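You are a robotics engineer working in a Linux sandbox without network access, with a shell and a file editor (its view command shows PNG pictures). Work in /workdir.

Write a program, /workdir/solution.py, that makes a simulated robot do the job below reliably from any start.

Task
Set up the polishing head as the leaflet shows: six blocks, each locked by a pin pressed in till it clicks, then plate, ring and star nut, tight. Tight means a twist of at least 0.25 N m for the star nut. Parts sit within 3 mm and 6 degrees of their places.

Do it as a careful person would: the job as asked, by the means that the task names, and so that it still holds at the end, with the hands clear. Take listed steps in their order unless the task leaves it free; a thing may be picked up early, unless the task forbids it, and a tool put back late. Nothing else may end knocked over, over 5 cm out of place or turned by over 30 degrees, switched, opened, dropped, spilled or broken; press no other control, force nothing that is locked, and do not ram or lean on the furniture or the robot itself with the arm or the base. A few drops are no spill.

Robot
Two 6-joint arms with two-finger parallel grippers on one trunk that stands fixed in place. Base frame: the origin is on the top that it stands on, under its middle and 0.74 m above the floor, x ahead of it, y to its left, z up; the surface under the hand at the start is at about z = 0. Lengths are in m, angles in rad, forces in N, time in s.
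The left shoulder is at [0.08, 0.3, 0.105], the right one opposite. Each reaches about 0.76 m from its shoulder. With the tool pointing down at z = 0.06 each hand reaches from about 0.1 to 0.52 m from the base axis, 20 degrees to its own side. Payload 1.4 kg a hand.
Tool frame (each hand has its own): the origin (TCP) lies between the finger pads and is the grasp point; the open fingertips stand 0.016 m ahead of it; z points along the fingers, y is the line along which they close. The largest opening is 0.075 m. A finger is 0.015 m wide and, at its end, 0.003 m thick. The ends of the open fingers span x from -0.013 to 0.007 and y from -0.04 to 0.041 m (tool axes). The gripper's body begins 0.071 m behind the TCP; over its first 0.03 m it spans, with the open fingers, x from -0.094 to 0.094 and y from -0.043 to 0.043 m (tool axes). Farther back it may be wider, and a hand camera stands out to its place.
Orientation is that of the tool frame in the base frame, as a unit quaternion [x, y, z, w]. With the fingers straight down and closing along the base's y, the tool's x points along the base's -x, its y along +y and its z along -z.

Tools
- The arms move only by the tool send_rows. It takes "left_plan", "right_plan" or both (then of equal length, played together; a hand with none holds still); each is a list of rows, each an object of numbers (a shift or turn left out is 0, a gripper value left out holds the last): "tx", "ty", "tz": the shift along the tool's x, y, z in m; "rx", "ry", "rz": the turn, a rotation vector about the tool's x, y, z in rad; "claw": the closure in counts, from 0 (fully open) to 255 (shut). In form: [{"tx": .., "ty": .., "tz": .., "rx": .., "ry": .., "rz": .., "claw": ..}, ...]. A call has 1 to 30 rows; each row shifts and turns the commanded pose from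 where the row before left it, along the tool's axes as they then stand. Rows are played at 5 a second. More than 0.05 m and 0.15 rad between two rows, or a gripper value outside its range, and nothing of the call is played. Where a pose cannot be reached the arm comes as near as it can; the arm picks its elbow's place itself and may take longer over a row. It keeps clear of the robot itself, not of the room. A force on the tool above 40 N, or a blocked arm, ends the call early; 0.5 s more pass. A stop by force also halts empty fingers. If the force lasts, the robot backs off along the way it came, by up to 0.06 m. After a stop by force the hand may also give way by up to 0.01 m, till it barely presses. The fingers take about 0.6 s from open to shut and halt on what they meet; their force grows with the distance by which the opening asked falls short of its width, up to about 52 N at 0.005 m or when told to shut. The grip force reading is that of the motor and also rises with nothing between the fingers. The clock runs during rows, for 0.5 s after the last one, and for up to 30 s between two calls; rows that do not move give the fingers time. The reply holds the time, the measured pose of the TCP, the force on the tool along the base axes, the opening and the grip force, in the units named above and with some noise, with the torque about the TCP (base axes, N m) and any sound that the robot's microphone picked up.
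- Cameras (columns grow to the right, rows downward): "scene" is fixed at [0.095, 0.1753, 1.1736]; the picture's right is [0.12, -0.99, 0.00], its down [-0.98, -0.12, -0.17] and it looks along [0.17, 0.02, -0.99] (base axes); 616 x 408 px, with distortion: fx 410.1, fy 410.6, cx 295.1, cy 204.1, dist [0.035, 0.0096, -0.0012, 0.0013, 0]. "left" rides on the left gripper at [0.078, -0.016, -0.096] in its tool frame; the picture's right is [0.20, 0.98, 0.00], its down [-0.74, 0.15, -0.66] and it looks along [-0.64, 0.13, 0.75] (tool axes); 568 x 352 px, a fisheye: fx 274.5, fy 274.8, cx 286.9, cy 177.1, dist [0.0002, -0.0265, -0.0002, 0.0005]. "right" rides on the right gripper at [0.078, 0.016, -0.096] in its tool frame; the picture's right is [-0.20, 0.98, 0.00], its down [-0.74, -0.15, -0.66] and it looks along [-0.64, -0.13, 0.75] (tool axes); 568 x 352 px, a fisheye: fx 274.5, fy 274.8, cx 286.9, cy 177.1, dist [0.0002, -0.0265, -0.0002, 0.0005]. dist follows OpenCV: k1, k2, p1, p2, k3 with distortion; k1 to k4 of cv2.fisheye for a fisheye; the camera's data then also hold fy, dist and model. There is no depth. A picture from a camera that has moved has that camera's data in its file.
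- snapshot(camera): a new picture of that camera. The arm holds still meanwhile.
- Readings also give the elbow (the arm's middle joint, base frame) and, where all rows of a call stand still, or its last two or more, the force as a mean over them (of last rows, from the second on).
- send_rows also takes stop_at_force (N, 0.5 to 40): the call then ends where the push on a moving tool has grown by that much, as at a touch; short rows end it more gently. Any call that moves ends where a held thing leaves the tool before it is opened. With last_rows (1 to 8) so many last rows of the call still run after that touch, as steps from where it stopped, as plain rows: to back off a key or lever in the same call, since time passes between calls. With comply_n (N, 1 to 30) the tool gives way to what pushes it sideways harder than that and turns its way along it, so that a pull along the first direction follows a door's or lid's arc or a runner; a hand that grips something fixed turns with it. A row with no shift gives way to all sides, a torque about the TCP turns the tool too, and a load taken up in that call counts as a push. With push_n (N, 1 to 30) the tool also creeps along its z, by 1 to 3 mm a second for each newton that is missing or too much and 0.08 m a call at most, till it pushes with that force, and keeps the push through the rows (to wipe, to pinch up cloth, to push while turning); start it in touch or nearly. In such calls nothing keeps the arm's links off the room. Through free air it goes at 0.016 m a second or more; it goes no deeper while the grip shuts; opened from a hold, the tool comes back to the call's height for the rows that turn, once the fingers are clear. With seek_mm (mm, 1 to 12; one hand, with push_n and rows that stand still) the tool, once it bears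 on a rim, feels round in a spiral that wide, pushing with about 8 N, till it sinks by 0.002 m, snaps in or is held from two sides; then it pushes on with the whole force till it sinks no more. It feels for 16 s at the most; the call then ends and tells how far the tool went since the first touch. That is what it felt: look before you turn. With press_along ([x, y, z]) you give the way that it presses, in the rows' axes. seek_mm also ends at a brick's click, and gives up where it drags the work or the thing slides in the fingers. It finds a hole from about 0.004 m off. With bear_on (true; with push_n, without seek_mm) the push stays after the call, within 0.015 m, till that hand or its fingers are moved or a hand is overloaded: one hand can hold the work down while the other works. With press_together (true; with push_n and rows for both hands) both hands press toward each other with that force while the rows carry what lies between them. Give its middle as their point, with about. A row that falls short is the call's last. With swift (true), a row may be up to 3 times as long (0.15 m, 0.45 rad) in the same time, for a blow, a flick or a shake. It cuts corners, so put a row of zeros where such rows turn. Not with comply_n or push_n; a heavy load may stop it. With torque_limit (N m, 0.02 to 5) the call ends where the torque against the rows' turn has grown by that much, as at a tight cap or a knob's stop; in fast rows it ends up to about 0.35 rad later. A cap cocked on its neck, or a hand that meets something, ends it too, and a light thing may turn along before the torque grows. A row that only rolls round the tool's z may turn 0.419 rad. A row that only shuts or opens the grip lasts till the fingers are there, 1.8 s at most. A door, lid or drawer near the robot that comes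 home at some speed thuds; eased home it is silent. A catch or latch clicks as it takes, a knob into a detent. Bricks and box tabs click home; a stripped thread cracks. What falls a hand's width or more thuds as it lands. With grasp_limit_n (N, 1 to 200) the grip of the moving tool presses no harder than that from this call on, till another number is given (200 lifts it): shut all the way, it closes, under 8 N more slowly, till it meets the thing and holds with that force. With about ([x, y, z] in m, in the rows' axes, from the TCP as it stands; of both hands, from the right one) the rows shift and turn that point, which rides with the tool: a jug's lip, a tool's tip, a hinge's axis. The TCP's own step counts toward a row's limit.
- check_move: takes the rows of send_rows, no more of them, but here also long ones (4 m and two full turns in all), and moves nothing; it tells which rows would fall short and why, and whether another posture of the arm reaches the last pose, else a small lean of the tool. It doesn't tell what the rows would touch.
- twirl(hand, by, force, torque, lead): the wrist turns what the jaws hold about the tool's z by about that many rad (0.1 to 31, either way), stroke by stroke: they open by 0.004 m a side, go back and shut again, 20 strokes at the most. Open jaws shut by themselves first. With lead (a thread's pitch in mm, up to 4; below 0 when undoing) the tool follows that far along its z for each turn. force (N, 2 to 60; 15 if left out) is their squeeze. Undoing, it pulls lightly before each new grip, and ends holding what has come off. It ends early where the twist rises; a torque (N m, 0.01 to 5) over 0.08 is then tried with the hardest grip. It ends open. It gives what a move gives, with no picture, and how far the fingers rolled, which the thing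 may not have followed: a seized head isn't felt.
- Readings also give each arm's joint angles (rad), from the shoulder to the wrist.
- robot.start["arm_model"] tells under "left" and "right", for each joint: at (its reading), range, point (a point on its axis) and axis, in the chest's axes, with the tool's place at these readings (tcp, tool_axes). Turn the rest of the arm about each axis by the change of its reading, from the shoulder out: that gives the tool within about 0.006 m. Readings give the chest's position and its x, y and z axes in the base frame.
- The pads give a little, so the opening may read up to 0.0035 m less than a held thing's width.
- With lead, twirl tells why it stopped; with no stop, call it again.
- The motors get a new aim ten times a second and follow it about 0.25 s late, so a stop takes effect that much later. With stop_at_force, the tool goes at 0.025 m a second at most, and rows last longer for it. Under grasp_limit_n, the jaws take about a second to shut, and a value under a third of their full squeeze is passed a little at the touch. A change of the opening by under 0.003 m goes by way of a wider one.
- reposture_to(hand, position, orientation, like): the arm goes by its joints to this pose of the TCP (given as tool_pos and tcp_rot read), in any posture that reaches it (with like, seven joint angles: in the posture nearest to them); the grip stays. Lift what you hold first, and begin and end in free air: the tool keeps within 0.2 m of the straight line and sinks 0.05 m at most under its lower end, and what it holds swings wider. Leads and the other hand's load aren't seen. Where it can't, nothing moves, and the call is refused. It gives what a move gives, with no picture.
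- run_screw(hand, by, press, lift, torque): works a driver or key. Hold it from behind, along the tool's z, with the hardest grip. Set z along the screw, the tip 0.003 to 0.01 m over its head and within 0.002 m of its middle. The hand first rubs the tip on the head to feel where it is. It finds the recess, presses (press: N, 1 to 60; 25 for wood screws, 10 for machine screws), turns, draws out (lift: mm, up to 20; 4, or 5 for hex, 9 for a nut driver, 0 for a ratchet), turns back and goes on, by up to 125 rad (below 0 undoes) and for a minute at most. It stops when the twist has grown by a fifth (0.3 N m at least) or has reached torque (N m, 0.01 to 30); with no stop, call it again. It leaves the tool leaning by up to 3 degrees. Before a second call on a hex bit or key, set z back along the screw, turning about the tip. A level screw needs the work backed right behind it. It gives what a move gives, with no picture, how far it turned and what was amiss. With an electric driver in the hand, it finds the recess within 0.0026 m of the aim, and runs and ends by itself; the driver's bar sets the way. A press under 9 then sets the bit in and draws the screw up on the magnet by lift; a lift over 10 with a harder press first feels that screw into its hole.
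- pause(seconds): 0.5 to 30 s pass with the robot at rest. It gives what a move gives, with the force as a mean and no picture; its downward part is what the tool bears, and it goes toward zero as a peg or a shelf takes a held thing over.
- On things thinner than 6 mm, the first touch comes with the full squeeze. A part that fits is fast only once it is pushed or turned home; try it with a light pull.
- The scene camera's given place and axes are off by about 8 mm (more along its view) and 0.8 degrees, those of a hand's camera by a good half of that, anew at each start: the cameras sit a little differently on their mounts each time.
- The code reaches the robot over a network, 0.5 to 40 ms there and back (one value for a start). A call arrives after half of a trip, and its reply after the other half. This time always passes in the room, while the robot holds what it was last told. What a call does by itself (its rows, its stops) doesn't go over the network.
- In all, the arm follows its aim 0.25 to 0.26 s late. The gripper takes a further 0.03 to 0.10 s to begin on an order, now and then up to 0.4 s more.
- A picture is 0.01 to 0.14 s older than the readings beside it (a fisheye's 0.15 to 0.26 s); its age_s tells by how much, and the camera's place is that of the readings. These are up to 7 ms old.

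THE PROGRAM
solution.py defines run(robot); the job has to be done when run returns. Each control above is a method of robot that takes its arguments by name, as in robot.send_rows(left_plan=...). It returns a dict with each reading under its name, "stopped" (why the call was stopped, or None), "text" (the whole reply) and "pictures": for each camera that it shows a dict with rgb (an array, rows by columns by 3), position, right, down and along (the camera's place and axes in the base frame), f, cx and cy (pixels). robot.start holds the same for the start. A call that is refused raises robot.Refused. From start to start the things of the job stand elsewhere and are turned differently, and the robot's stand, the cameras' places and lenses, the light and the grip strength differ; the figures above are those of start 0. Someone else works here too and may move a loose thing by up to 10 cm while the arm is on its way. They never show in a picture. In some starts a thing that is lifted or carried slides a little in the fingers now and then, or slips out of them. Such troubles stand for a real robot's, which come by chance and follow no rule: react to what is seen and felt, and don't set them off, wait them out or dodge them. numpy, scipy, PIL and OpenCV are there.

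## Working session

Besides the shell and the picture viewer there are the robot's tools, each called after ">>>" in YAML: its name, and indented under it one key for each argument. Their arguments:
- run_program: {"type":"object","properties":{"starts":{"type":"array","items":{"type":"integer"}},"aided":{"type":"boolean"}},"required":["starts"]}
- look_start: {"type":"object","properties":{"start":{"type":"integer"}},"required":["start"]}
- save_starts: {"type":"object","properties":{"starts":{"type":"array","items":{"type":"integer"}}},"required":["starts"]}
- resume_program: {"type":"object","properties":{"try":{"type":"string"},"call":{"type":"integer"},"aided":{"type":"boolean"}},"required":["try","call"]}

Start 0 reads:
t: 0.0
left_tool_pos: [0.398, 0.2946, 0.1173]
left_tcp_rot: [-0.002, 1.0, -0.005, -0.002]
left_ft_force: [-0.5, 0.3, 0.6]
left_torque: [0.0, 0.0, -0.03]
left_grip_width: 0.0747
left_grip_force: 0.1
left_joint angles: [0.009, 0.433, 0.0, 1.328, 1.384, 1.56, 0.012]
left_elbow: [0.1939, 0.2994, 0.3458]
right_tool_pos: [0.3978, -0.2947, 0.125]
right_tcp_rot: [0.004, 1.0, 0.005, -0.005]
right_ft_force: [-0.9, -0.1, -0.1]
right_torque: [-0.01, -0.03, -0.01]
right_grip_width: 0.0748
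right_grip_force: 0.1
right_joint angles: [0.009, 0.442, 0.0, 1.286, 1.424, 1.56, 0.016]
right_elbow: [0.1928, -0.3018, 0.3463]
chest position: [-0.0, -0.0, 0.1052]
chest axes: [[1.0, 0.0, 0.0], [0.0, 1.0, 0.0], [0.0, 0.0, 1.0]]
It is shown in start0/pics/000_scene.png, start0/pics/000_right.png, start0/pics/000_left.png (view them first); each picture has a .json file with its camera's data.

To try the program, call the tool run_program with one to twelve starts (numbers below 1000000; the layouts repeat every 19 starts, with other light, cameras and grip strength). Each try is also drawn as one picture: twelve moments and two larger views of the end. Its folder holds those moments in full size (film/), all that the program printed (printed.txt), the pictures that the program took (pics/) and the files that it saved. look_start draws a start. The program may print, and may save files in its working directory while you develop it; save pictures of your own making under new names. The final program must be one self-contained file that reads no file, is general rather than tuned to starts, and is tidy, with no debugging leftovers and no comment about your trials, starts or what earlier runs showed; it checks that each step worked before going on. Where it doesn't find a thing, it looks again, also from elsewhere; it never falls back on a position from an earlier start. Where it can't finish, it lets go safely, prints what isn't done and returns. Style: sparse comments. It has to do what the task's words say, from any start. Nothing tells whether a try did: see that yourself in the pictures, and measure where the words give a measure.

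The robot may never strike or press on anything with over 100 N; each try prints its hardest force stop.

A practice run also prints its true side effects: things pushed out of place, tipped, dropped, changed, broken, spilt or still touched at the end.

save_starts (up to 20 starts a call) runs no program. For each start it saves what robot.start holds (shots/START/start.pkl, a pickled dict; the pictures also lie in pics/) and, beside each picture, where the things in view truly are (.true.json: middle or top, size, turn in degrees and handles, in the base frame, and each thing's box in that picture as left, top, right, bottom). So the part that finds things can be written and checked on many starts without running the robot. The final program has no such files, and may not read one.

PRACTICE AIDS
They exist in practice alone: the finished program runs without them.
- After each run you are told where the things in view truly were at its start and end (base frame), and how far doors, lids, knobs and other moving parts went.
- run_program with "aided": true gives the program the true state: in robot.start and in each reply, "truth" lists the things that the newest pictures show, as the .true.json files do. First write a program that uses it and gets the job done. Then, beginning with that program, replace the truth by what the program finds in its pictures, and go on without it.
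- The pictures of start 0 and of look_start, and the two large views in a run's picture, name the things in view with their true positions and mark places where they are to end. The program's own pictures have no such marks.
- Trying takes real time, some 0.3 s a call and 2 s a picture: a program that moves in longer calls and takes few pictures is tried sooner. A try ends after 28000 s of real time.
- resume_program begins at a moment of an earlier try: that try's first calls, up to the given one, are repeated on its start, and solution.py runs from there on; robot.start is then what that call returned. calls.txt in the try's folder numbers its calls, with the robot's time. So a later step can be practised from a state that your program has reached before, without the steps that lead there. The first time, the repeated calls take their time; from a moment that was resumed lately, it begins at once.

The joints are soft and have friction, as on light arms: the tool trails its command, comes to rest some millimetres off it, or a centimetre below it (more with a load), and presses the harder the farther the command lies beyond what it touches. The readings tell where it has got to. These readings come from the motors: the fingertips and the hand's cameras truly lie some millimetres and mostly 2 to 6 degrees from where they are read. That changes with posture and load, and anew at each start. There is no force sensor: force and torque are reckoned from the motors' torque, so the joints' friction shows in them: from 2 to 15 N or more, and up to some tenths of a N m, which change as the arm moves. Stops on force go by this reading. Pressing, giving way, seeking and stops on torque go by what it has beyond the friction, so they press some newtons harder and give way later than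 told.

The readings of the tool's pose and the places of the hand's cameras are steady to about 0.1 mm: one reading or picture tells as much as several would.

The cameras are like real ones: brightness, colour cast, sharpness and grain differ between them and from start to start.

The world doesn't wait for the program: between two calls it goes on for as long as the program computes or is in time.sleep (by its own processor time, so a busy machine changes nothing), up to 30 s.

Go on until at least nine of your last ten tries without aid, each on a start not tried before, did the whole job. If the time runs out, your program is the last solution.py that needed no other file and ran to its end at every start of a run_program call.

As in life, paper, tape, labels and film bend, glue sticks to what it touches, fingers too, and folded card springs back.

```bash
cd /workdir; ls -laR . | head -50; cat start0/pics/*.json; nproc; free -g; python3 -V; pip list 2>/dev/null | head -100
```

```text
.:
total 16
drwxr-xr-x  4 agent agent 4096 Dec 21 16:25 .
drwxr-xr-x 22 root  root  4096 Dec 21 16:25 ..
drwxr-xr-x  2 agent agent 4096 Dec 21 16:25 pics
drwxr-xr-x  3 agent agent 4096 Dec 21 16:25 start0

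./pics:
total 8
drwxr-xr-x 2 agent agent 4096 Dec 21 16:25 .
drwxr-xr-x 4 agent agent 4096 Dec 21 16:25 ..

./start0:
total 12
drwxr-xr-x 3 agent agent 4096 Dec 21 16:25 .
drwxr-xr-x 4 agent agent 4096 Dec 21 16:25 ..
drwxr-xr-x 2 agent agent 4096 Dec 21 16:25 pics

./start0/pics:
total 868
drwxr-xr-x 2 agent agent   4096 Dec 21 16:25 .
drwxr-xr-x 3 agent agent   4096 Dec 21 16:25 ..
-rw-r--r-- 1 agent agent    275 Jan  1  1970 000_left.json
-rw-r--r-- 1 agent agent 268162 Jan  1  1970 000_left.png
-rw-r--r-- 1 agent agent    277 Jan  1  1970 000_right.json
-rw-r--r-- 1 agent agent 237326 Jan  1  1970 000_right.png
-rw-r--r-- 1 agent agent    274 Jan  1  1970 000_scene.json
-rw-r--r-- 1 agent agent 357383 Jan  1  1970 000_scene.png
{"position": [0.3208, 0.2795, 0.215], "right": [-0.2056, 0.9786, -0.0089], "down": [0.7395, 0.1612, 0.6535], "along": [0.6411, 0.1277, -0.7569], "f": 274.5, "cx": 286.9, "cy": 177.1, "fy": 274.8, "dist": [0.0002, -0.0265, -0.0002, 0.0005], "model": "fisheye", "age_s": 0.217}{"position": [0.3206, -0.2789, 0.2218], "right": [0.2104, 0.9775, 0.0087], "down": [0.7431, -0.1658, 0.6482], "along": [0.6351, -0.1299, -0.7614], "f": 274.5, "cx": 286.9, "cy": 177.1, "fy": 274.8, "dist": [0.0002, -0.0265, -0.0002, 0.0005], "model": "fisheye", "age_s": 0.176}{"position": [0.095, 0.1753, 1.1736], "right": [0.1206, -0.9927, 0.0], "down": [-0.9785, -0.1189, -0.1683], "along": [0.1671, 0.0203, -0.9857], "f": 410.1, "cx": 295.1, "cy": 204.1, "fy": 410.6, "dist": [0.035, 0.0096, -0.0012, 0.0013, 0], "model": "radial", "age_s": 0.026}2
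               total        used        free      shared  buff/cache   available
Mem:               3           0           3           0           0           3
Swap:              0           0           0
Python 3.13.15
```

View /workdir/start0/pics/000_scene.png

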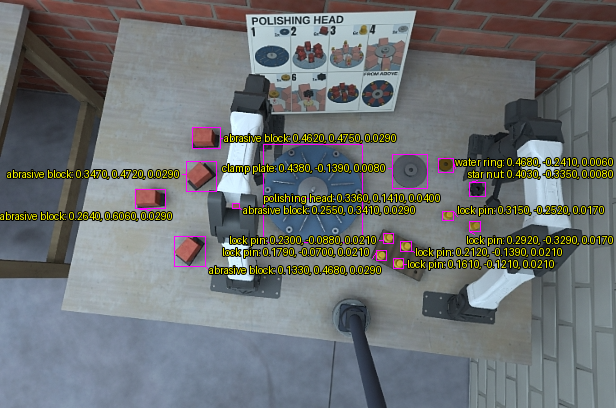

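View /workdir/start0/pics/000_right.png

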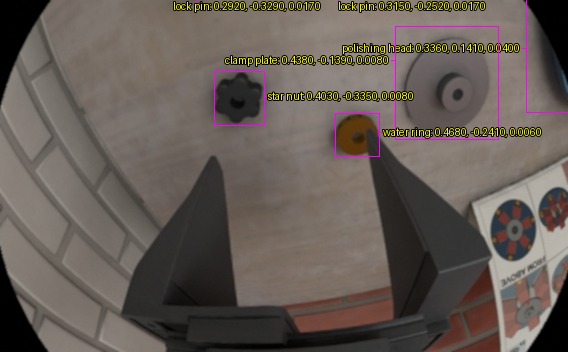

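View /workdir/start0/pics/000_left.png

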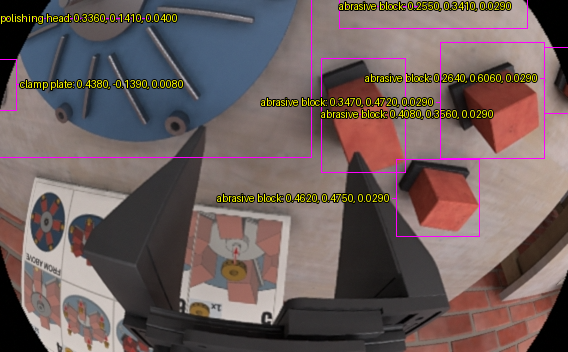

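>>> save_starts:
  starts: [0,1,2,3,4,5,6,7,8,9,10,11,12,13,14,15,16,17,18]

```text
shots/0: start.pkl, pics/000_scene.true.json, pics/000_right.true.json, pics/000_left.true.json
shots/1: start.pkl, pics/000_scene.true.json, pics/000_right.true.json, pics/000_left.true.json
shots/2: start.pkl, pics/000_scene.true.json, pics/000_right.true.json, pics/000_left.true.json
shots/3: start.pkl, pics/000_scene.true.json, pics/000_right.true.json, pics/000_left.true.json
shots/4: start.pkl, pics/000_scene.true.json, pics/000_right.true.json, pics/000_left.true.json
shots/5: start.pkl, pics/000_scene.true.json, pics/000_right.true.json, pics/000_left.true.json
shots/6: start.pkl, pics/000_scene.true.json, pics/000_right.true.json, pics/000_left.true.json
shots/7: start.pkl, pics/000_scene.true.json, pics/000_right.true.json, pics/000_left.true.json
shots/8: start.pkl, pics/000_scene.true.json, pics/000_right.true.json, pics/000_left.true.json
shots/9: start.pkl, pics/000_scene.true.json, pics/000_right.true.json, pics/000_left.true.json
shots/10: start.pkl, pics/000_scene.true.json, pics/000_right.true.json, pics/000_left.true.json
shots/11: start.pkl, pics/000_scene.true.json, pics/000_right.true.json, pics/000_left.true.json
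shots/12: start.pkl, pics/000_scene.true.json, pics/000_right.true.json, pics/000_left.true.json
shots/13: start.pkl, pics/000_scene.true.json, pics/000_right.true.json, pics/000_left.true.json
shots/14: start.pkl, pics/000_scene.true.json, pics/000_right.true.json, pics/000_left.true.json
shots/15: start.pkl, pics/000_scene.true.json, pics/000_right.true.json, pics/000_left.true.json
shots/16: start.pkl, pics/000_scene.true.json, pics/000_right.true.json, pics/000_left.true.json
shots/17: start.pkl, pics/000_scene.true.json, pics/000_right.true.json, pics/000_left.true.json
shots/18: start.pkl, pics/000_scene.true.json, pics/000_right.true.json, pics/000_left.true.json
```

```bash
cd /workdir; python3 -c "
import numpy, scipy, cv2, PIL; print(numpy.__version__, scipy.__version__, cv2.__version__, PIL.__version__)"; python3 -c "import matplotlib"; which gcc cc g++; ls shots shots/0 shots/0/pics
```

```text
2.3.5 1.16.1 4.12.0 12.3.0
shots:
0
1
10
11
12
13
14
15
16
17
18
2
3
4
5
6
7
8
9

shots/0:
pics
start.pkl

shots/0/pics:
000_left.json
000_left.png
000_left.true.json
000_right.json
000_right.png
000_right.true.json
000_scene.json
000_scene.png
000_scene.true.jsonTraceback (most recent call last):
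  File "<string>", line 1, in <module>
    import matplotlib
ModuleNotFoundError: No module named 'matplotlib'
which: no gcc in (/usr/local/sbin:/usr/local/bin:/usr/sbin:/usr/bin:/sbin:/bin)
which: no cc in (/usr/local/sbin:/usr/local/bin:/usr/sbin:/usr/bin:/sbin:/bin)
which: no g++ in (/usr/local/sbin:/usr/local/bin:/usr/sbin:/usr/bin:/sbin:/bin)
```

```bash
cd /workdir; cat shots/0/pics/000_scene.true.json; echo; python3 -c "
import pickle
d=pickle.load(open('shots/0/start.pkl','rb'))
for k,v in d.items():
    if k=='pictures':
        for c,p in v.items(): print(c,{a:(b if a!='rgb' else b.shape) for a,b in p.items()})
    else: print(k,':',v)
"
```

```text
{"time_s": 0.0, "things": [{"name": "polishing head", "centre": [0.336, 0.141, 0.04], "size": [0.286, 0.286, 0.079], "yaw": -85.0, "tilt": 0, "foot_top_z": [0.0, 0.079], "box": [263, 144, 362, 242]}, {"name": "abrasive block", "centre": [0.255, 0.341, 0.029], "size": [0.076, 0.05, 0.058], "yaw": 178.0, "tilt": 0, "foot_top_z": [0.0, 0.058], "box": [232, 203, 239, 208]}, {"name": "abrasive block", "centre": [0.133, 0.468, 0.029], "size": [0.076, 0.05, 0.058], "yaw": 149.0, "tilt": 0, "foot_top_z": [0.0, 0.058], "box": [174, 236, 205, 266]}, {"name": "abrasive block", "centre": [0.264, 0.606, 0.029], "size": [0.076, 0.05, 0.058], "yaw": 96.0, "tilt": 0, "foot_top_z": [0.0, 0.058], "box": [135, 189, 165, 208]}, {"name": "abrasive block", "centre": [0.408, 0.356, 0.029], "size": [0.076, 0.05, 0.058], "yaw": 40.0, "tilt": 0, "foot_top_z": [0.0, 0.058]}, {"name": "abrasive block", "centre": [0.347, 0.472, 0.029], "size": [0.076, 0.05, 0.058], "yaw": -40.0, "tilt": 0, "foot_top_z": [0.0, 0.058], "box": [186, 161, 216, 191]}, {"name": "abrasive block", "centre": [0.462, 0.475, 0.029], "size": [0.076, 0.05, 0.058], "yaw":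 94.0, "tilt": 0, "foot_top_z": [0.0, 0.058], "box": [192, 127, 220, 148]}, {"name": "clamp plate", "centre": [0.438, -0.139, 0.008], "size": [0.102, 0.102, 0.016], "yaw": -13.0, "tilt": 0, "foot_top_z": [0.0, 0.016], "box": [392, 154, 427, 188]}, {"name": "water ring", "centre": [0.468, -0.241, 0.006], "size": [0.04, 0.04, 0.011], "yaw": -103.0, "tilt": 0, "foot_top_z": [0.0, 0.011], "box": [438, 158, 453, 172]}, {"name": "lock pin", "centre": [0.179, -0.07, 0.021], "size": [0.027, 0.027, 0.034], "yaw": -109.0, "tilt": 0, "foot_top_z": [0.005, 0.038], "box": [376, 250, 386, 260]}, {"name": "lock pin", "centre": [0.161, -0.121, 0.021], "size": [0.027, 0.027, 0.034], "yaw": -109.0, "tilt": 0, "foot_top_z": [0.005, 0.038], "box": [393, 258, 403, 268]}, {"name": "lock pin", "centre": [0.292, -0.329, 0.017], "size": [0.027, 0.027, 0.034], "yaw": -169.0, "tilt": 0, "foot_top_z": [0.0, 0.034], "box": [469, 221, 480, 231]}, {"name": "lock pin", "centre": [0.23, -0.088, 0.021], "size": [0.027, 0.027, 0.034], "yaw": -109.0, "tilt": 0, "foot_top_z": [0.005, 0.038], "box": [383, 233, 393, 243]}, {"name": "lock pin", "centre": [0.212, -0.139, 0.021], "size": [0.027, 0.027, 0.034], "yaw": -109.0, "tilt": 0, "foot_top_z": [0.005, 0.038], "box": [400, 241, 411, 251]}, {"name": "lock pin", "centre": [0.315, -0.252, 0.017], "size": [0.027, 0.027, 0.034], "yaw": 117.0, "tilt": 0, "foot_top_z": [0.0, 0.034], "box": [442, 211, 453, 220]}, {"name": "star nut", "centre": [0.403, -0.335, 0.008], "size": [0.042, 0.038, 0.016], "yaw": -25.0, "tilt": 0, "foot_top_z": [0.0, 0.016], "box": [469, 182, 485, 196]}]}
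stopped : None
text : t: 0.0
left_tool_pos: [0.398, 0.2946, 0.1173]
left_tcp_rot: [-0.002, 1.0, -0.005, -0.002]
left_ft_force: [-0.5, 0.3, 0.6]
left_torque: [0.0, 0.0, -0.03]
left_grip_width: 0.0747
left_grip_force: 0.1
left_joint angles: [0.009, 0.433, 0.0, 1.328, 1.384, 1.56, 0.012]
left_elbow: [0.1939, 0.2994, 0.3458]
right_tool_pos: [0.3978, -0.2947, 0.125]
right_tcp_rot: [0.004, 1.0, 0.005, -0.005]
right_ft_force: [-0.9, -0.1, -0.1]
right_torque: [-0.01, -0.03, -0.01]
right_grip_width: 0.0748
right_grip_force: 0.1
right_joint angles: [0.009, 0.442, 0.0, 1.286, 1.424, 1.56, 0.016]
right_elbow: [0.1928, -0.3018, 0.3463]
chest position: [-0.0, -0.0, 0.1052]
chest axes: [[1.0, 0.0, 0.0], [0.0, 1.0, 0.0], [0.0, 0.0, 1.0]]
t : 0.0
left_tool_pos : [0.398, 0.2946, 0.1173]
left_tcp_rot : [-0.002, 1.0, -0.005, -0.002]
left_ft_force : [-0.5, 0.3, 0.6]
left_torque : [0.0, 0.0, -0.03]
left_grip_width : 0.0747
left_grip_force : 0.1
left_joint angles : [0.009, 0.433, 0.0, 1.328, 1.384, 1.56, 0.012]
left_elbow : [0.1939, 0.2994, 0.3458]
right_tool_pos : [0.3978, -0.2947, 0.125]
right_tcp_rot : [0.004, 1.0, 0.005, -0.005]
right_ft_force : [-0.9, -0.1, -0.1]
right_torque : [-0.01, -0.03, -0.01]
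right_grip_width : 0.0748
right_grip_force : 0.1
right_joint angles : [0.009, 0.442, 0.0, 1.286, 1.424, 1.56, 0.016]
right_elbow : [0.1928, -0.3018, 0.3463]
chest position : [-0.0, -0.0, 0.1052]
chest axes : [[1.0, 0.0, 0.0], [0.0, 1.0, 0.0], [0.0, 0.0, 1.0]]
scene {'position': array([0.095 , 0.1753, 1.1736]), 'right': array([ 0.1206, -0.9927,  0.    ]), 'down': array([-0.9785, -0.1189, -0.1683]), 'along': array([ 0.1671,  0.0203, -0.9857]), 'f': 410.1, 'cx': 295.1, 'cy': 204.1, 'fy': 410.6, 'dist': array([ 0.035 ,  0.0096, -0.0012,  0.0013,  0.    ]), 'model': 'radial', 'age_s': 0.026, 'rgb': (408, 616, 3)}
right {'position': array([ 0.3206, -0.2789,  0.2218]), 'right': array([0.2104, 0.9775, 0.0087]), 'down': array([ 0.7431, -0.1658,  0.6482]), 'along': array([ 0.6351, -0.1299, -0.7614]), 'f': 274.5, 'cx': 286.9, 'cy': 177.1, 'fy': 274.8, 'dist': array([ 0.0002, -0.0265, -0.0002,  0.0005]), 'model': 'fisheye', 'age_s': 0.176, 'rgb': (352, 568, 3)}
left {'position': array([0.3208, 0.2795, 0.215 ]), 'right': array([-0.2056,  0.9786, -0.0089]), 'down': array([0.7395, 0.1612, 0.6535]), 'along': array([ 0.6411,  0.1277, -0.7569]), 'f': 274.5, 'cx': 286.9, 'cy': 177.1, 'fy': 274.8, 'dist': array([ 0.0002, -0.0265, -0.0002,  0.0005]), 'model': 'fisheye', 'age_s': 0.217, 'rgb': (352, 568, 3)}
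arm_model : {'left': {'at': [0.00925, 0.43249, 0.0, 1.32802, 1.38405, 1.5605, 0.01309], 'range': [[-2.58309, 3.01942], [-1.53589, 2.05949], [0.0, 0.0], [0.03491, 3.05433], [-1.53589, 1.53589], [0.03491, 3.10669], [-2.05949, 2.05949]], 'point': [[0.06, 0.3, -0.0409], [0.08, 0.2998, 0.0], [0.08, 0.2998, 0.0], [0.1906, 0.2988, 0.2397], [0.4425, 0.2964, 0.2525], [0.4818, 0.2961, 0.1784], [0.4422, 0.2961, 0.1432]], 'axis': [[0.0, 0.0, -1.0], [0.0093, 1.0, 0.0], [0.0, 0.0, 0.0], [0.0093, 1.0, 0.0], [0.0093, 1.0, 0.0], [1.0, -0.0093, -0.0028], [0.0029, 0.0103, 0.9999]], 'slides': [False, False, False, False, False, False, False], 'tcp': [0.3979, 0.2946, 0.0123], 'tool_axes': [[-1.0, -0.0037, 0.003], [-0.0037, 0.9999, -0.0103], [-0.0029, -0.0103, -0.9999]]}, 'right': {'at': [0.00855, 0.44139, 0.0, 1.28578, 1.42401, 1.5605, 0.01501], 'range': [[-2.58309, 3.01942], [-1.53589, 2.05949], [0.0, 0.0], [0.03491, 3.05433], [-1.53589, 1.53589], [0.03491, 3.10669], [-2.05949, 2.05949]], 'point': [[0.06, -0.3, -0.0409], [0.08, -0.2998, 0.0], [0.08, -0.2998, 0.0], [0.1928, -0.2988, 0.2387], [0.4441, -0.2967, 0.2598], [0.4829, -0.2964, 0.1855], [0.4431, -0.2964, 0.1505]], 'axis': [[0.0, 0.0, 1.0], [-0.0085, 1.0, 0.0], [0.0, 0.0, 0.0], [-0.0085, 1.0, 0.0], [-0.0085, 1.0, 0.0], [-0.9999, -0.0085, 0.0096], [-0.0097, 0.0103, -0.9999]], 'slides': [False, False, False, False, False, False, False], 'tcp': [0.3978, -0.2947, 0.02], 'tool_axes': [[-0.9999, 0.0065, 0.0098], [0.0066, 0.9999, 0.0102], [-0.0097, 0.0103, -0.9999]]}}
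```

```bash
cd /workdir; mkdir -p v; python3 -c "
import cv2, numpy as np
im=cv2.imread('shots/0/pics/000_scene.png')
cv2.imwrite('v/a.png',cv2.resize(im[0:130,230:430],None,fx=7,fy=7,interpolation=cv2.INTER_CUBIC))
cv2.imwrite('v/b.png',cv2.resize(im[100:300,120:520],None,fx=4,fy=4,interpolation=cv2.INTER_CUBIC))
"
```

```text
(no output)
```

View /workdir/v/a.png

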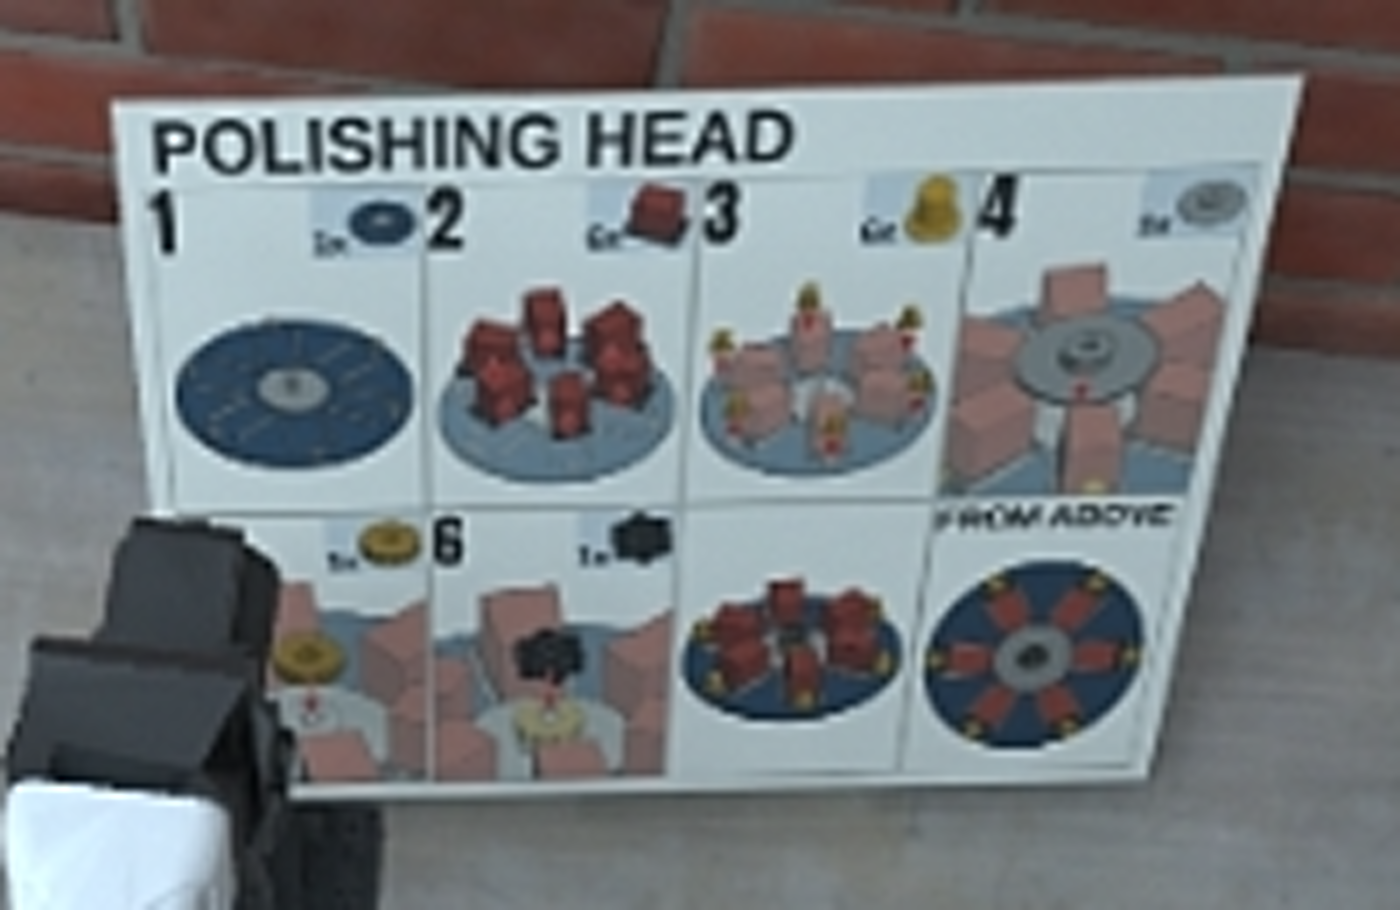

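View /workdir/v/b.png

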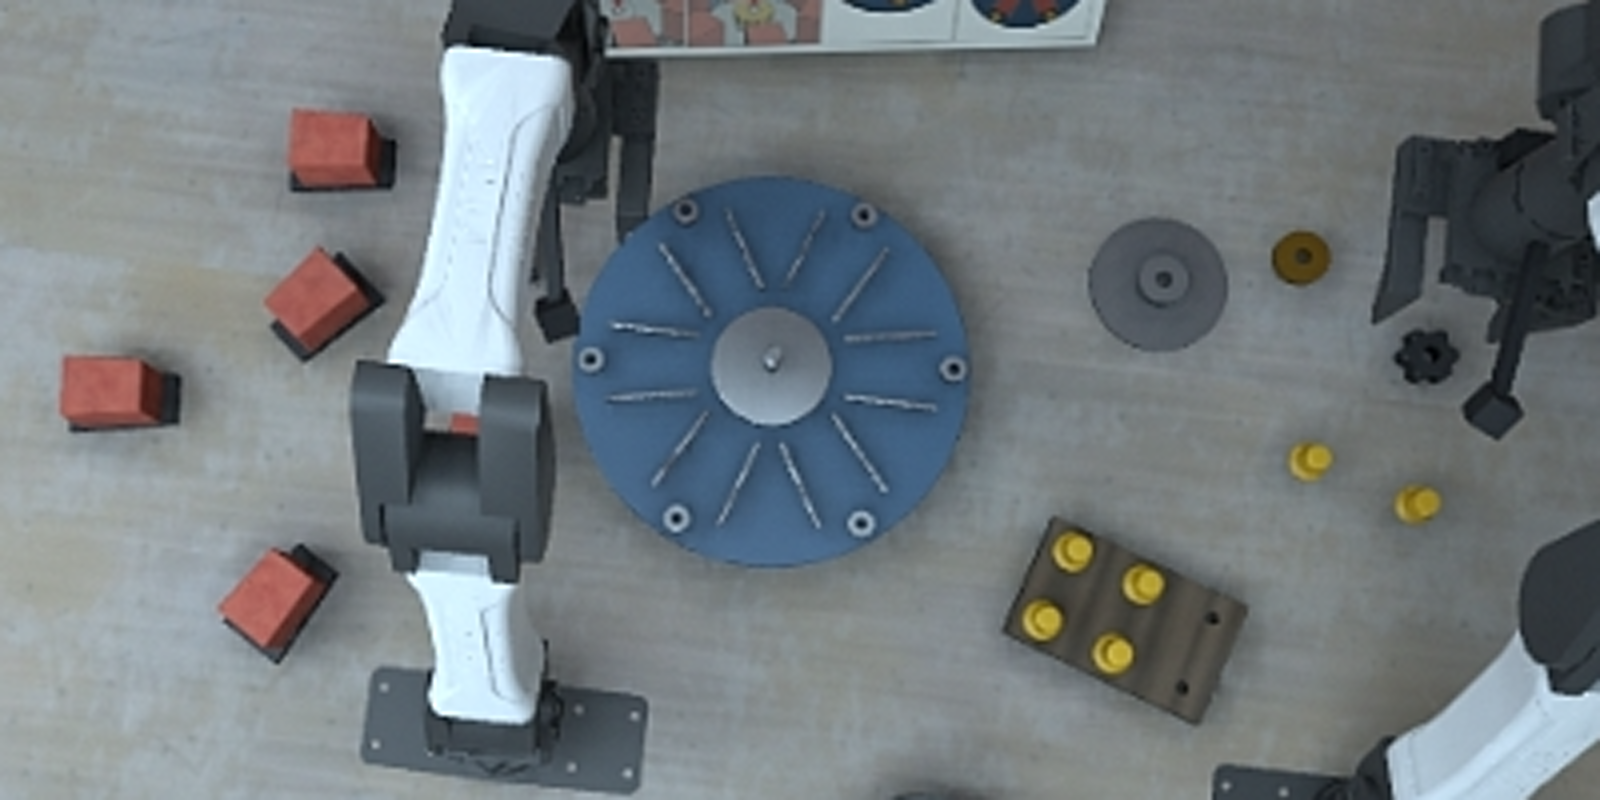

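```bash
cd /workdir; python3 -c "
import cv2, numpy as np
ims=[cv2.imread(f'shots/{i}/pics/000_scene.png') for i in range(19)]
print([i.shape for i in ims])
for k in range(2):
    s=ims[1+k*9:10+k*9]
    cv2.imwrite(f'v/m{k}.png',np.vstack([np.hstack(s[j*3:j*3+3]) for j in range(3)]))
import json
for i in range(19):
    t=json.load(open(f'shots/{i}/pics/000_scene.true.json'))['things']
    print(i, json.load(open(f'shots/{i}/pics/000_scene.json'))['position'])
    for n in sorted(set(x['name'] for x in t)):
        print('   ',n,[x['size'] for x in t if x['name']==n][0],' '.join(f\"({x['centre'][0]:.3f},{x['centre'][1]:.3f},{x['centre'][2]:.3f}|{x['yaw']:.0f}{'T' if x['tilt'] else ''})\" for x in t if x['name']==n))
"
```

```text
[(408, 616, 3), (408, 616, 3), (408, 616, 3), (408, 616, 3), (408, 616, 3), (408, 616, 3), (408, 616, 3), (408, 616, 3), (408, 616, 3), (408, 616, 3), (408, 616, 3), (408, 616, 3), (408, 616, 3), (408, 616, 3), (408, 616, 3), (408, 616, 3), (408, 616, 3), (408, 616, 3), (408, 616, 3)]
0 [0.095, 0.1753, 1.1736]
    abrasive block [0.076, 0.05, 0.058] (0.255,0.341,0.029|178) (0.133,0.468,0.029|149) (0.264,0.606,0.029|96) (0.408,0.356,0.029|40) (0.347,0.472,0.029|-40) (0.462,0.475,0.029|94)
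    clamp plate [0.102, 0.102, 0.016] (0.438,-0.139,0.008|-13)
    lock pin [0.027, 0.027, 0.034] (0.179,-0.070,0.021|-109) (0.161,-0.121,0.021|-109) (0.292,-0.329,0.017|-169) (0.230,-0.088,0.021|-109) (0.212,-0.139,0.021|-109) (0.315,-0.252,0.017|117)
    polishing head [0.286, 0.286, 0.079] (0.336,0.141,0.040|-85)
    star nut [0.042, 0.038, 0.016] (0.403,-0.335,0.008|-25)
    water ring [0.04, 0.04, 0.011] (0.468,-0.241,0.006|-103)
1 [0.0403, 0.8106, 0.9096]
    abrasive block [0.076, 0.05, 0.058] (0.167,0.385,0.029|-143) (0.305,0.418,0.029|-103) (0.095,0.509,0.029|-84) (0.434,0.362,0.029|2) (0.437,0.445,0.029|5) (0.475,0.589,0.029|-172)
    clamp plate [0.102, 0.102, 0.016] (0.483,-0.115,0.008|-18)
    lock pin [0.027, 0.027, 0.034] (0.272,-0.058,0.021|-83) (0.279,-0.112,0.021|-83) (0.155,-0.120,0.017|143) (0.326,-0.052,0.021|-83) (0.332,-0.106,0.021|-83) (0.387,-0.253,0.017|106)
    polishing head [0.286, 0.286, 0.079] (0.359,0.152,0.040|97)
    star nut [0.042, 0.038, 0.016] (0.435,-0.325,0.008|131)
    water ring [0.04, 0.04, 0.011] (0.596,-0.106,0.006|69)
2 [-0.1721, -0.6056, 0.866]
    abrasive block [0.076, 0.05, 0.058] (0.219,0.200,0.029|-149) (0.278,0.308,0.029|-24) (0.174,0.428,0.029|172) (0.380,0.204,0.029|155) (0.418,0.323,0.029|32) (0.472,0.441,0.029|-31)
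    clamp plate [0.102, 0.102, 0.016] (0.437,-0.229,0.008|-94)
    leaflet [0.42, 0.193, 0.265] (0.622,0.050,0.133|-94)
    lock pin [0.027, 0.027, 0.034] (0.260,-0.255,0.021|-77) (0.312,-0.243,0.021|-77) (0.325,-0.295,0.021|-77) (0.338,-0.348,0.021|-77)
    pin holder [0.15, 0.092, 0.014] (0.299,-0.302,0.007|-77)
    polishing head [0.286, 0.286, 0.079] (0.294,-0.006,0.040|-93)
    star nut [0.042, 0.038, 0.016] (0.299,-0.466,0.008|101)
    water ring [0.04, 0.04, 0.011] (0.461,-0.373,0.006|-133)
3 [-0.0393, -0.4039, 0.9497]
    abrasive block [0.076, 0.05, 0.058] (0.164,0.389,0.029|-59) (0.263,0.486,0.029|68) (0.243,0.630,0.029|-43) (0.458,0.351,0.029|18) (0.341,0.342,0.029|2) (0.440,0.484,0.029|117)
    clamp plate [0.102, 0.102, 0.016] (0.434,-0.071,0.008|96)
    lock pin [0.027, 0.027, 0.034] (0.089,-0.007,0.017|-39) (0.261,-0.095,0.021|-87) (0.182,-0.030,0.017|-107) (0.312,-0.038,0.021|-87) (0.315,-0.092,0.021|-87) (0.318,-0.146,0.021|-87)
    polishing head [0.286, 0.286, 0.079] (0.340,0.150,0.040|-90)
    star nut [0.042, 0.038, 0.016] (0.394,-0.275,0.008|-109)
    water ring [0.04, 0.04, 0.011] (0.417,-0.184,0.006|-22)
4 [-0.2627, 0.731, 1.2163]
    abrasive block [0.076, 0.05, 0.058] (0.275,0.343,0.029|179) (0.272,0.444,0.029|-30) (0.143,0.450,0.029|24) (0.455,0.368,0.029|-8) (0.518,0.461,0.029|-148) (0.413,0.509,0.029|-56)
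    clamp plate [0.102, 0.102, 0.016] (0.454,-0.081,0.008|-102)
    lock pin [0.027, 0.027, 0.034] (0.292,-0.094,0.021|-95) (0.287,-0.148,0.021|-95) (0.070,-0.073,0.017|-145) (0.346,-0.099,0.021|-95) (0.341,-0.152,0.021|-95) (0.337,-0.206,0.021|-95)
    polishing head [0.286, 0.286, 0.079] (0.389,0.146,0.040|-93)
    star nut [0.042, 0.038, 0.016] (0.331,-0.307,0.008|-160)
    water ring [0.04, 0.04, 0.011] (0.482,-0.254,0.006|37)
5 [-0.4153, 0.8953, 1.588]
    abrasive block [0.076, 0.05, 0.058] (0.297,0.344,0.029|-172) (0.133,0.443,0.029|48) (0.274,0.456,0.029|34) (0.474,0.361,0.029|-110) (0.476,0.465,0.029|23) (0.499,0.606,0.029|-163)
    clamp plate [0.102, 0.102, 0.016] (0.422,-0.125,0.008|89)
    lock pin [0.027, 0.027, 0.034] (0.279,-0.057,0.021|-95) (0.274,-0.110,0.021|-95) (0.115,-0.167,0.017|-130) (0.333,-0.062,0.021|-95) (0.328,-0.116,0.021|-95) (0.323,-0.169,0.021|-95)
    polishing head [0.286, 0.286, 0.079] (0.356,0.135,0.040|-86)
    star nut [0.042, 0.038, 0.016] (0.423,-0.297,0.008|142)
    water ring [0.04, 0.04, 0.011] (0.504,-0.248,0.006|-5)
6 [-0.1506, -0.4468, 0.874]
    abrasive block [0.076, 0.05, 0.058] (0.270,0.317,0.029|9) (0.309,0.397,0.029|-16) (0.330,0.525,0.029|-9) (0.394,0.322,0.029|0) (0.488,0.339,0.029|173) (0.505,0.425,0.029|-89)
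    clamp plate [0.102, 0.102, 0.016] (0.481,-0.167,0.008|87)
    lock pin [0.027, 0.027, 0.034] (0.263,-0.111,0.021|-90) (0.263,-0.165,0.021|-90) (0.497,-0.011,0.017|-57) (0.317,-0.165,0.021|-90) (0.383,-0.234,0.017|-149)
    pin holder [0.15, 0.092, 0.014] (0.290,-0.165,0.007|-90)
    polishing head [0.286, 0.286, 0.079] (0.295,0.094,0.040|-98)
    star nut [0.042, 0.038, 0.016] (0.549,-0.300,0.008|-13)
    water ring [0.04, 0.04, 0.011] (0.351,-0.299,0.006|63)
7 [0.0636, 0.4918, 1.0683]
    abrasive block [0.076, 0.05, 0.058] (0.337,0.310,0.029|-56) (0.193,0.341,0.029|-19) (0.190,0.473,0.029|64) (0.446,0.281,0.029|88) (0.500,0.401,0.029|-20) (0.432,0.584,0.029|-5)
    clamp plate [0.102, 0.102, 0.016] (0.477,-0.134,0.008|-86)
    lock pin [0.027, 0.027, 0.034] (0.105,-0.056,0.017|-28) (0.093,-0.109,0.017|152) (0.201,-0.293,0.017|-83) (0.304,-0.123,0.021|-86) (0.308,-0.176,0.021|-86) (0.312,-0.230,0.021|-86)
    polishing head [0.286, 0.286, 0.079] (0.340,0.082,0.040|-89)
    star nut [0.042, 0.038, 0.016] (0.373,-0.232,0.008|91)
    water ring [0.04, 0.04, 0.011] (0.453,-0.237,0.006|159)
8 [-0.1802, -0.5674, 0.759]
    abrasive block [0.076, 0.05, 0.058] (0.231,0.294,0.029|167) (0.159,0.395,0.029|13) (0.309,0.520,0.029|23) (0.401,0.338,0.029|10) (0.574,0.386,0.029|133) (0.432,0.522,0.029|49)
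    clamp plate [0.102, 0.102, 0.016] (0.433,-0.144,0.008|167)
    lock pin [0.027, 0.027, 0.034] (0.147,-0.044,0.017|-176) (0.182,-0.171,0.017|-45) (0.211,-0.317,0.017|29) (0.319,-0.097,0.021|-90) (0.319,-0.151,0.021|-90) (0.362,-0.313,0.017|71)
    polishing head [0.286, 0.286, 0.079] (0.340,0.100,0.040|-90)
    star nut [0.042, 0.038, 0.016] (0.254,-0.384,0.008|46)
    water ring [0.04, 0.04, 0.011] (0.504,-0.260,0.006|-36)
9 [-0.1389, 0.5399, 1.0047]
    abrasive block [0.076, 0.05, 0.058] (0.271,0.305,0.029|3) (0.256,0.439,0.029|-34) (0.118,0.452,0.029|-170) (0.466,0.318,0.029|-26) (0.400,0.400,0.029|5) (0.440,0.477,0.029|165)
    clamp plate [0.102, 0.102, 0.016] (0.481,-0.145,0.008|179)
    lock pin [0.027, 0.027, 0.034] (0.215,-0.122,0.021|-120) (0.188,-0.169,0.021|-120) (0.161,-0.216,0.021|-120) (0.333,-0.126,0.017|-33) (0.374,-0.196,0.017|65) (0.208,-0.243,0.021|-120)
    polishing head [0.286, 0.286, 0.079] (0.305,0.106,0.040|-92)
    star nut [0.042, 0.038, 0.016] (0.464,-0.281,0.008|-126)
    water ring [0.04, 0.04, 0.011] (0.554,-0.254,0.006|35)
10 [-0.0893, 0.4986, 0.8933]
    abrasive block [0.076, 0.05, 0.058] (0.261,0.187,0.029|-89) (0.212,0.330,0.029|166) (0.355,0.425,0.029|-118) (0.373,0.177,0.029|-8) (0.399,0.326,0.029|1) (0.544,0.373,0.029|132)
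    clamp plate [0.102, 0.102, 0.016] (0.418,-0.249,0.008|-94)
    lock pin [0.027, 0.027, 0.034] (0.263,-0.211,0.021|-90) (0.137,-0.141,0.017|109) (0.263,-0.319,0.021|-90) (0.317,-0.211,0.021|-90) (0.317,-0.265,0.021|-90) (0.317,-0.319,0.021|-90)
    polishing head [0.286, 0.286, 0.079] (0.335,-0.025,0.040|-90)
    star nut [0.042, 0.038, 0.016] (0.311,-0.450,0.008|120)
    water ring [0.04, 0.04, 0.011] (0.417,-0.401,0.006|49)
11 [-0.4073, 0.7291, 1.0713]
    abrasive block [0.076, 0.05, 0.058] (0.242,0.253,0.029|32) (0.231,0.380,0.029|38) (0.347,0.357,0.029|-84) (0.381,0.243,0.029|-25) (0.567,0.353,0.029|65) (0.473,0.449,0.029|78)
    clamp plate [0.102, 0.102, 0.016] (0.495,-0.222,0.008|94)
    lock pin [0.027, 0.027, 0.034] (0.205,-0.157,0.021|-80) (0.214,-0.210,0.021|-80) (0.245,-0.323,0.017|-91) (0.391,-0.160,0.017|163) (0.267,-0.201,0.021|-80) (0.379,-0.241,0.017|4)
    polishing head [0.286, 0.286, 0.079] (0.384,0.039,0.040|-89)
    star nut [0.042, 0.038, 0.016] (0.393,-0.481,0.008|28)
    water ring [0.04, 0.04, 0.011] (0.474,-0.347,0.006|-116)
12 [0.0182, 0.3931, 1.1416]
    abrasive block [0.076, 0.05, 0.058] (0.293,0.391,0.029|174) (0.233,0.511,0.029|-57) (0.283,0.656,0.029|-178) (0.419,0.384,0.029|-151) (0.340,0.511,0.029|-71) (0.490,0.548,0.029|36)
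    clamp plate [0.102, 0.102, 0.016] (0.501,-0.105,0.008|-170)
    lock pin [0.027, 0.027, 0.034] (0.235,-0.143,0.017|145) (0.106,-0.018,0.017|86) (0.143,-0.137,0.017|-153) (0.376,-0.085,0.021|-102) (0.365,-0.138,0.021|-102) (0.353,-0.191,0.021|-102)
    polishing head [0.286, 0.286, 0.079] (0.352,0.144,0.040|175)
    star nut [0.042, 0.038, 0.016] (0.405,-0.321,0.008|128)
    water ring [0.04, 0.04, 0.011] (0.456,-0.236,0.006|-165)
13 [0.1787, 1.0513, 0.7307]
    abrasive block [0.076, 0.05, 0.058] (0.131,0.456,0.029|0) (0.253,0.573,0.029|-41) (0.152,0.568,0.029|-72) (0.363,0.457,0.029|-6) (0.426,0.575,0.029|-15) (0.496,0.669,0.029|88)
    clamp plate [0.102, 0.102, 0.016] (0.475,0.006,0.008|-107)
    leaflet [0.42, 0.193, 0.265] (0.666,0.333,0.133|-99)
    lock pin [0.027, 0.027, 0.034] (0.291,0.052,0.021|-93) (0.284,-0.056,0.021|-93) (0.345,0.048,0.021|-93) (0.341,-0.005,0.021|-93) (0.338,-0.059,0.021|-93)
    polishing head [0.286, 0.286, 0.079] (0.303,0.253,0.040|-95)
    star nut [0.042, 0.038, 0.016] (0.262,-0.140,0.008|-160)
    water ring [0.04, 0.04, 0.011] (0.416,-0.100,0.006|166)
14 [-0.6263, 0.8555, 1.0262]
    abrasive block [0.076, 0.05, 0.058] (0.207,0.335,0.029|4) (0.321,0.416,0.029|-69) (0.154,0.591,0.029|137) (0.426,0.370,0.029|-59) (0.443,0.488,0.029|179) (0.348,0.616,0.029|-136)
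    clamp plate [0.102, 0.102, 0.016] (0.437,-0.135,0.008|-66)
    lock pin [0.027, 0.027, 0.034] (0.102,-0.031,0.017|29) (0.111,-0.100,0.017|-28) (0.179,-0.097,0.017|-176) (0.323,-0.048,0.021|-88) (0.325,-0.102,0.021|-88) (0.345,-0.275,0.017|-166)
    polishing head [0.286, 0.286, 0.079] (0.291,0.147,0.040|-91)
    star nut [0.042, 0.038, 0.016] (0.407,-0.362,0.008|-4)
    water ring [0.04, 0.04, 0.011] (0.527,-0.247,0.006|157)
15 [-0.088, 1.0598, 0.9784]
    abrasive block [0.076, 0.05, 0.058] (0.361,0.374,0.029|7) (0.231,0.367,0.029|-161) (0.270,0.472,0.029|-39) (0.496,0.358,0.029|174) (0.498,0.473,0.029|74) (0.400,0.547,0.029|-10)
    clamp plate [0.102, 0.102, 0.016] (0.414,-0.069,0.008|-101)
    lock pin [0.027, 0.027, 0.034] (0.167,-0.055,0.021|-111) (0.148,-0.106,0.021|-111) (0.129,-0.156,0.021|-111) (0.218,-0.074,0.021|-111) (0.199,-0.125,0.021|-111) (0.180,-0.175,0.021|-111)
    polishing head [0.286, 0.286, 0.079] (0.346,0.157,0.040|-91)
    star nut [0.042, 0.038, 0.016] (0.364,-0.212,0.008|61)
    water ring [0.04, 0.04, 0.011] (0.516,-0.162,0.006|13)
16 [-0.295, 0.8024, 1.0095]
    abrasive block [0.076, 0.05, 0.058] (0.225,0.153,0.029|33) (0.183,0.273,0.029|122) (0.272,0.266,0.029|-93) (0.449,0.152,0.029|166) (0.464,0.282,0.029|-12) (0.337,0.356,0.029|15)
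    clamp plate [0.102, 0.102, 0.016] (0.484,-0.313,0.008|-142)
    lock pin [0.027, 0.027, 0.034] (0.058,-0.141,0.017|-138) (0.286,-0.335,0.021|-80) (0.161,-0.383,0.017|70) (0.330,-0.273,0.021|-80) (0.339,-0.326,0.021|-80) (0.287,-0.486,0.017|76)
    polishing head [0.286, 0.286, 0.079] (0.304,-0.053,0.040|-179)
    star nut [0.042, 0.038, 0.016] (0.236,-0.553,0.008|-6)
    water ring [0.04, 0.04, 0.011] (0.440,-0.477,0.006|37)
17 [-0.1919, -0.4004, 0.8919]
    abrasive block [0.076, 0.05, 0.058] (0.173,0.321,0.029|21) (0.248,0.429,0.029|-128) (0.315,0.320,0.029|7) (0.413,0.364,0.029|0) (0.369,0.531,0.029|22)
    clamp plate [0.102, 0.102, 0.016] (0.415,-0.153,0.008|-68)
    lock pin [0.027, 0.027, 0.034] (0.212,-0.098,0.021|-79) (0.222,-0.151,0.021|-79) (0.076,-0.100,0.017|74) (0.265,-0.087,0.021|-79) (0.275,-0.140,0.021|-79) (0.285,-0.194,0.021|-79)
    pin holder [0.15, 0.092, 0.014] (0.248,-0.146,0.007|-79)
    polishing head [0.286, 0.286, 0.079] (0.309,0.115,0.040|-94)
    star nut [0.042, 0.038, 0.016] (0.383,-0.346,0.008|37)
    water ring [0.04, 0.04, 0.011] (0.236,-0.316,0.006|118)
18 [-0.0889, -0.4193, 0.9133]
    abrasive block [0.076, 0.05, 0.058] (0.290,0.372,0.029|3) (0.322,0.503,0.029|-38) (0.147,0.500,0.029|173) (0.409,0.377,0.029|35) (0.464,0.504,0.029|114) (0.493,0.649,0.029|-88)
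    clamp plate [0.102, 0.102, 0.016] (0.503,-0.070,0.008|-98)
    lock pin [0.027, 0.027, 0.034] (0.266,-0.029,0.021|-90) (0.115,-0.007,0.017|131) (0.265,-0.137,0.021|-90) (0.385,-0.025,0.017|174) (0.377,-0.078,0.017|-117) (0.319,-0.137,0.021|-90)
    polishing head [0.286, 0.286, 0.079] (0.340,0.150,0.040|-90)
    star nut [0.042, 0.038, 0.016] (0.420,-0.285,0.008|160)
    water ring [0.04, 0.04, 0.011] (0.485,-0.209,0.006|129)
```

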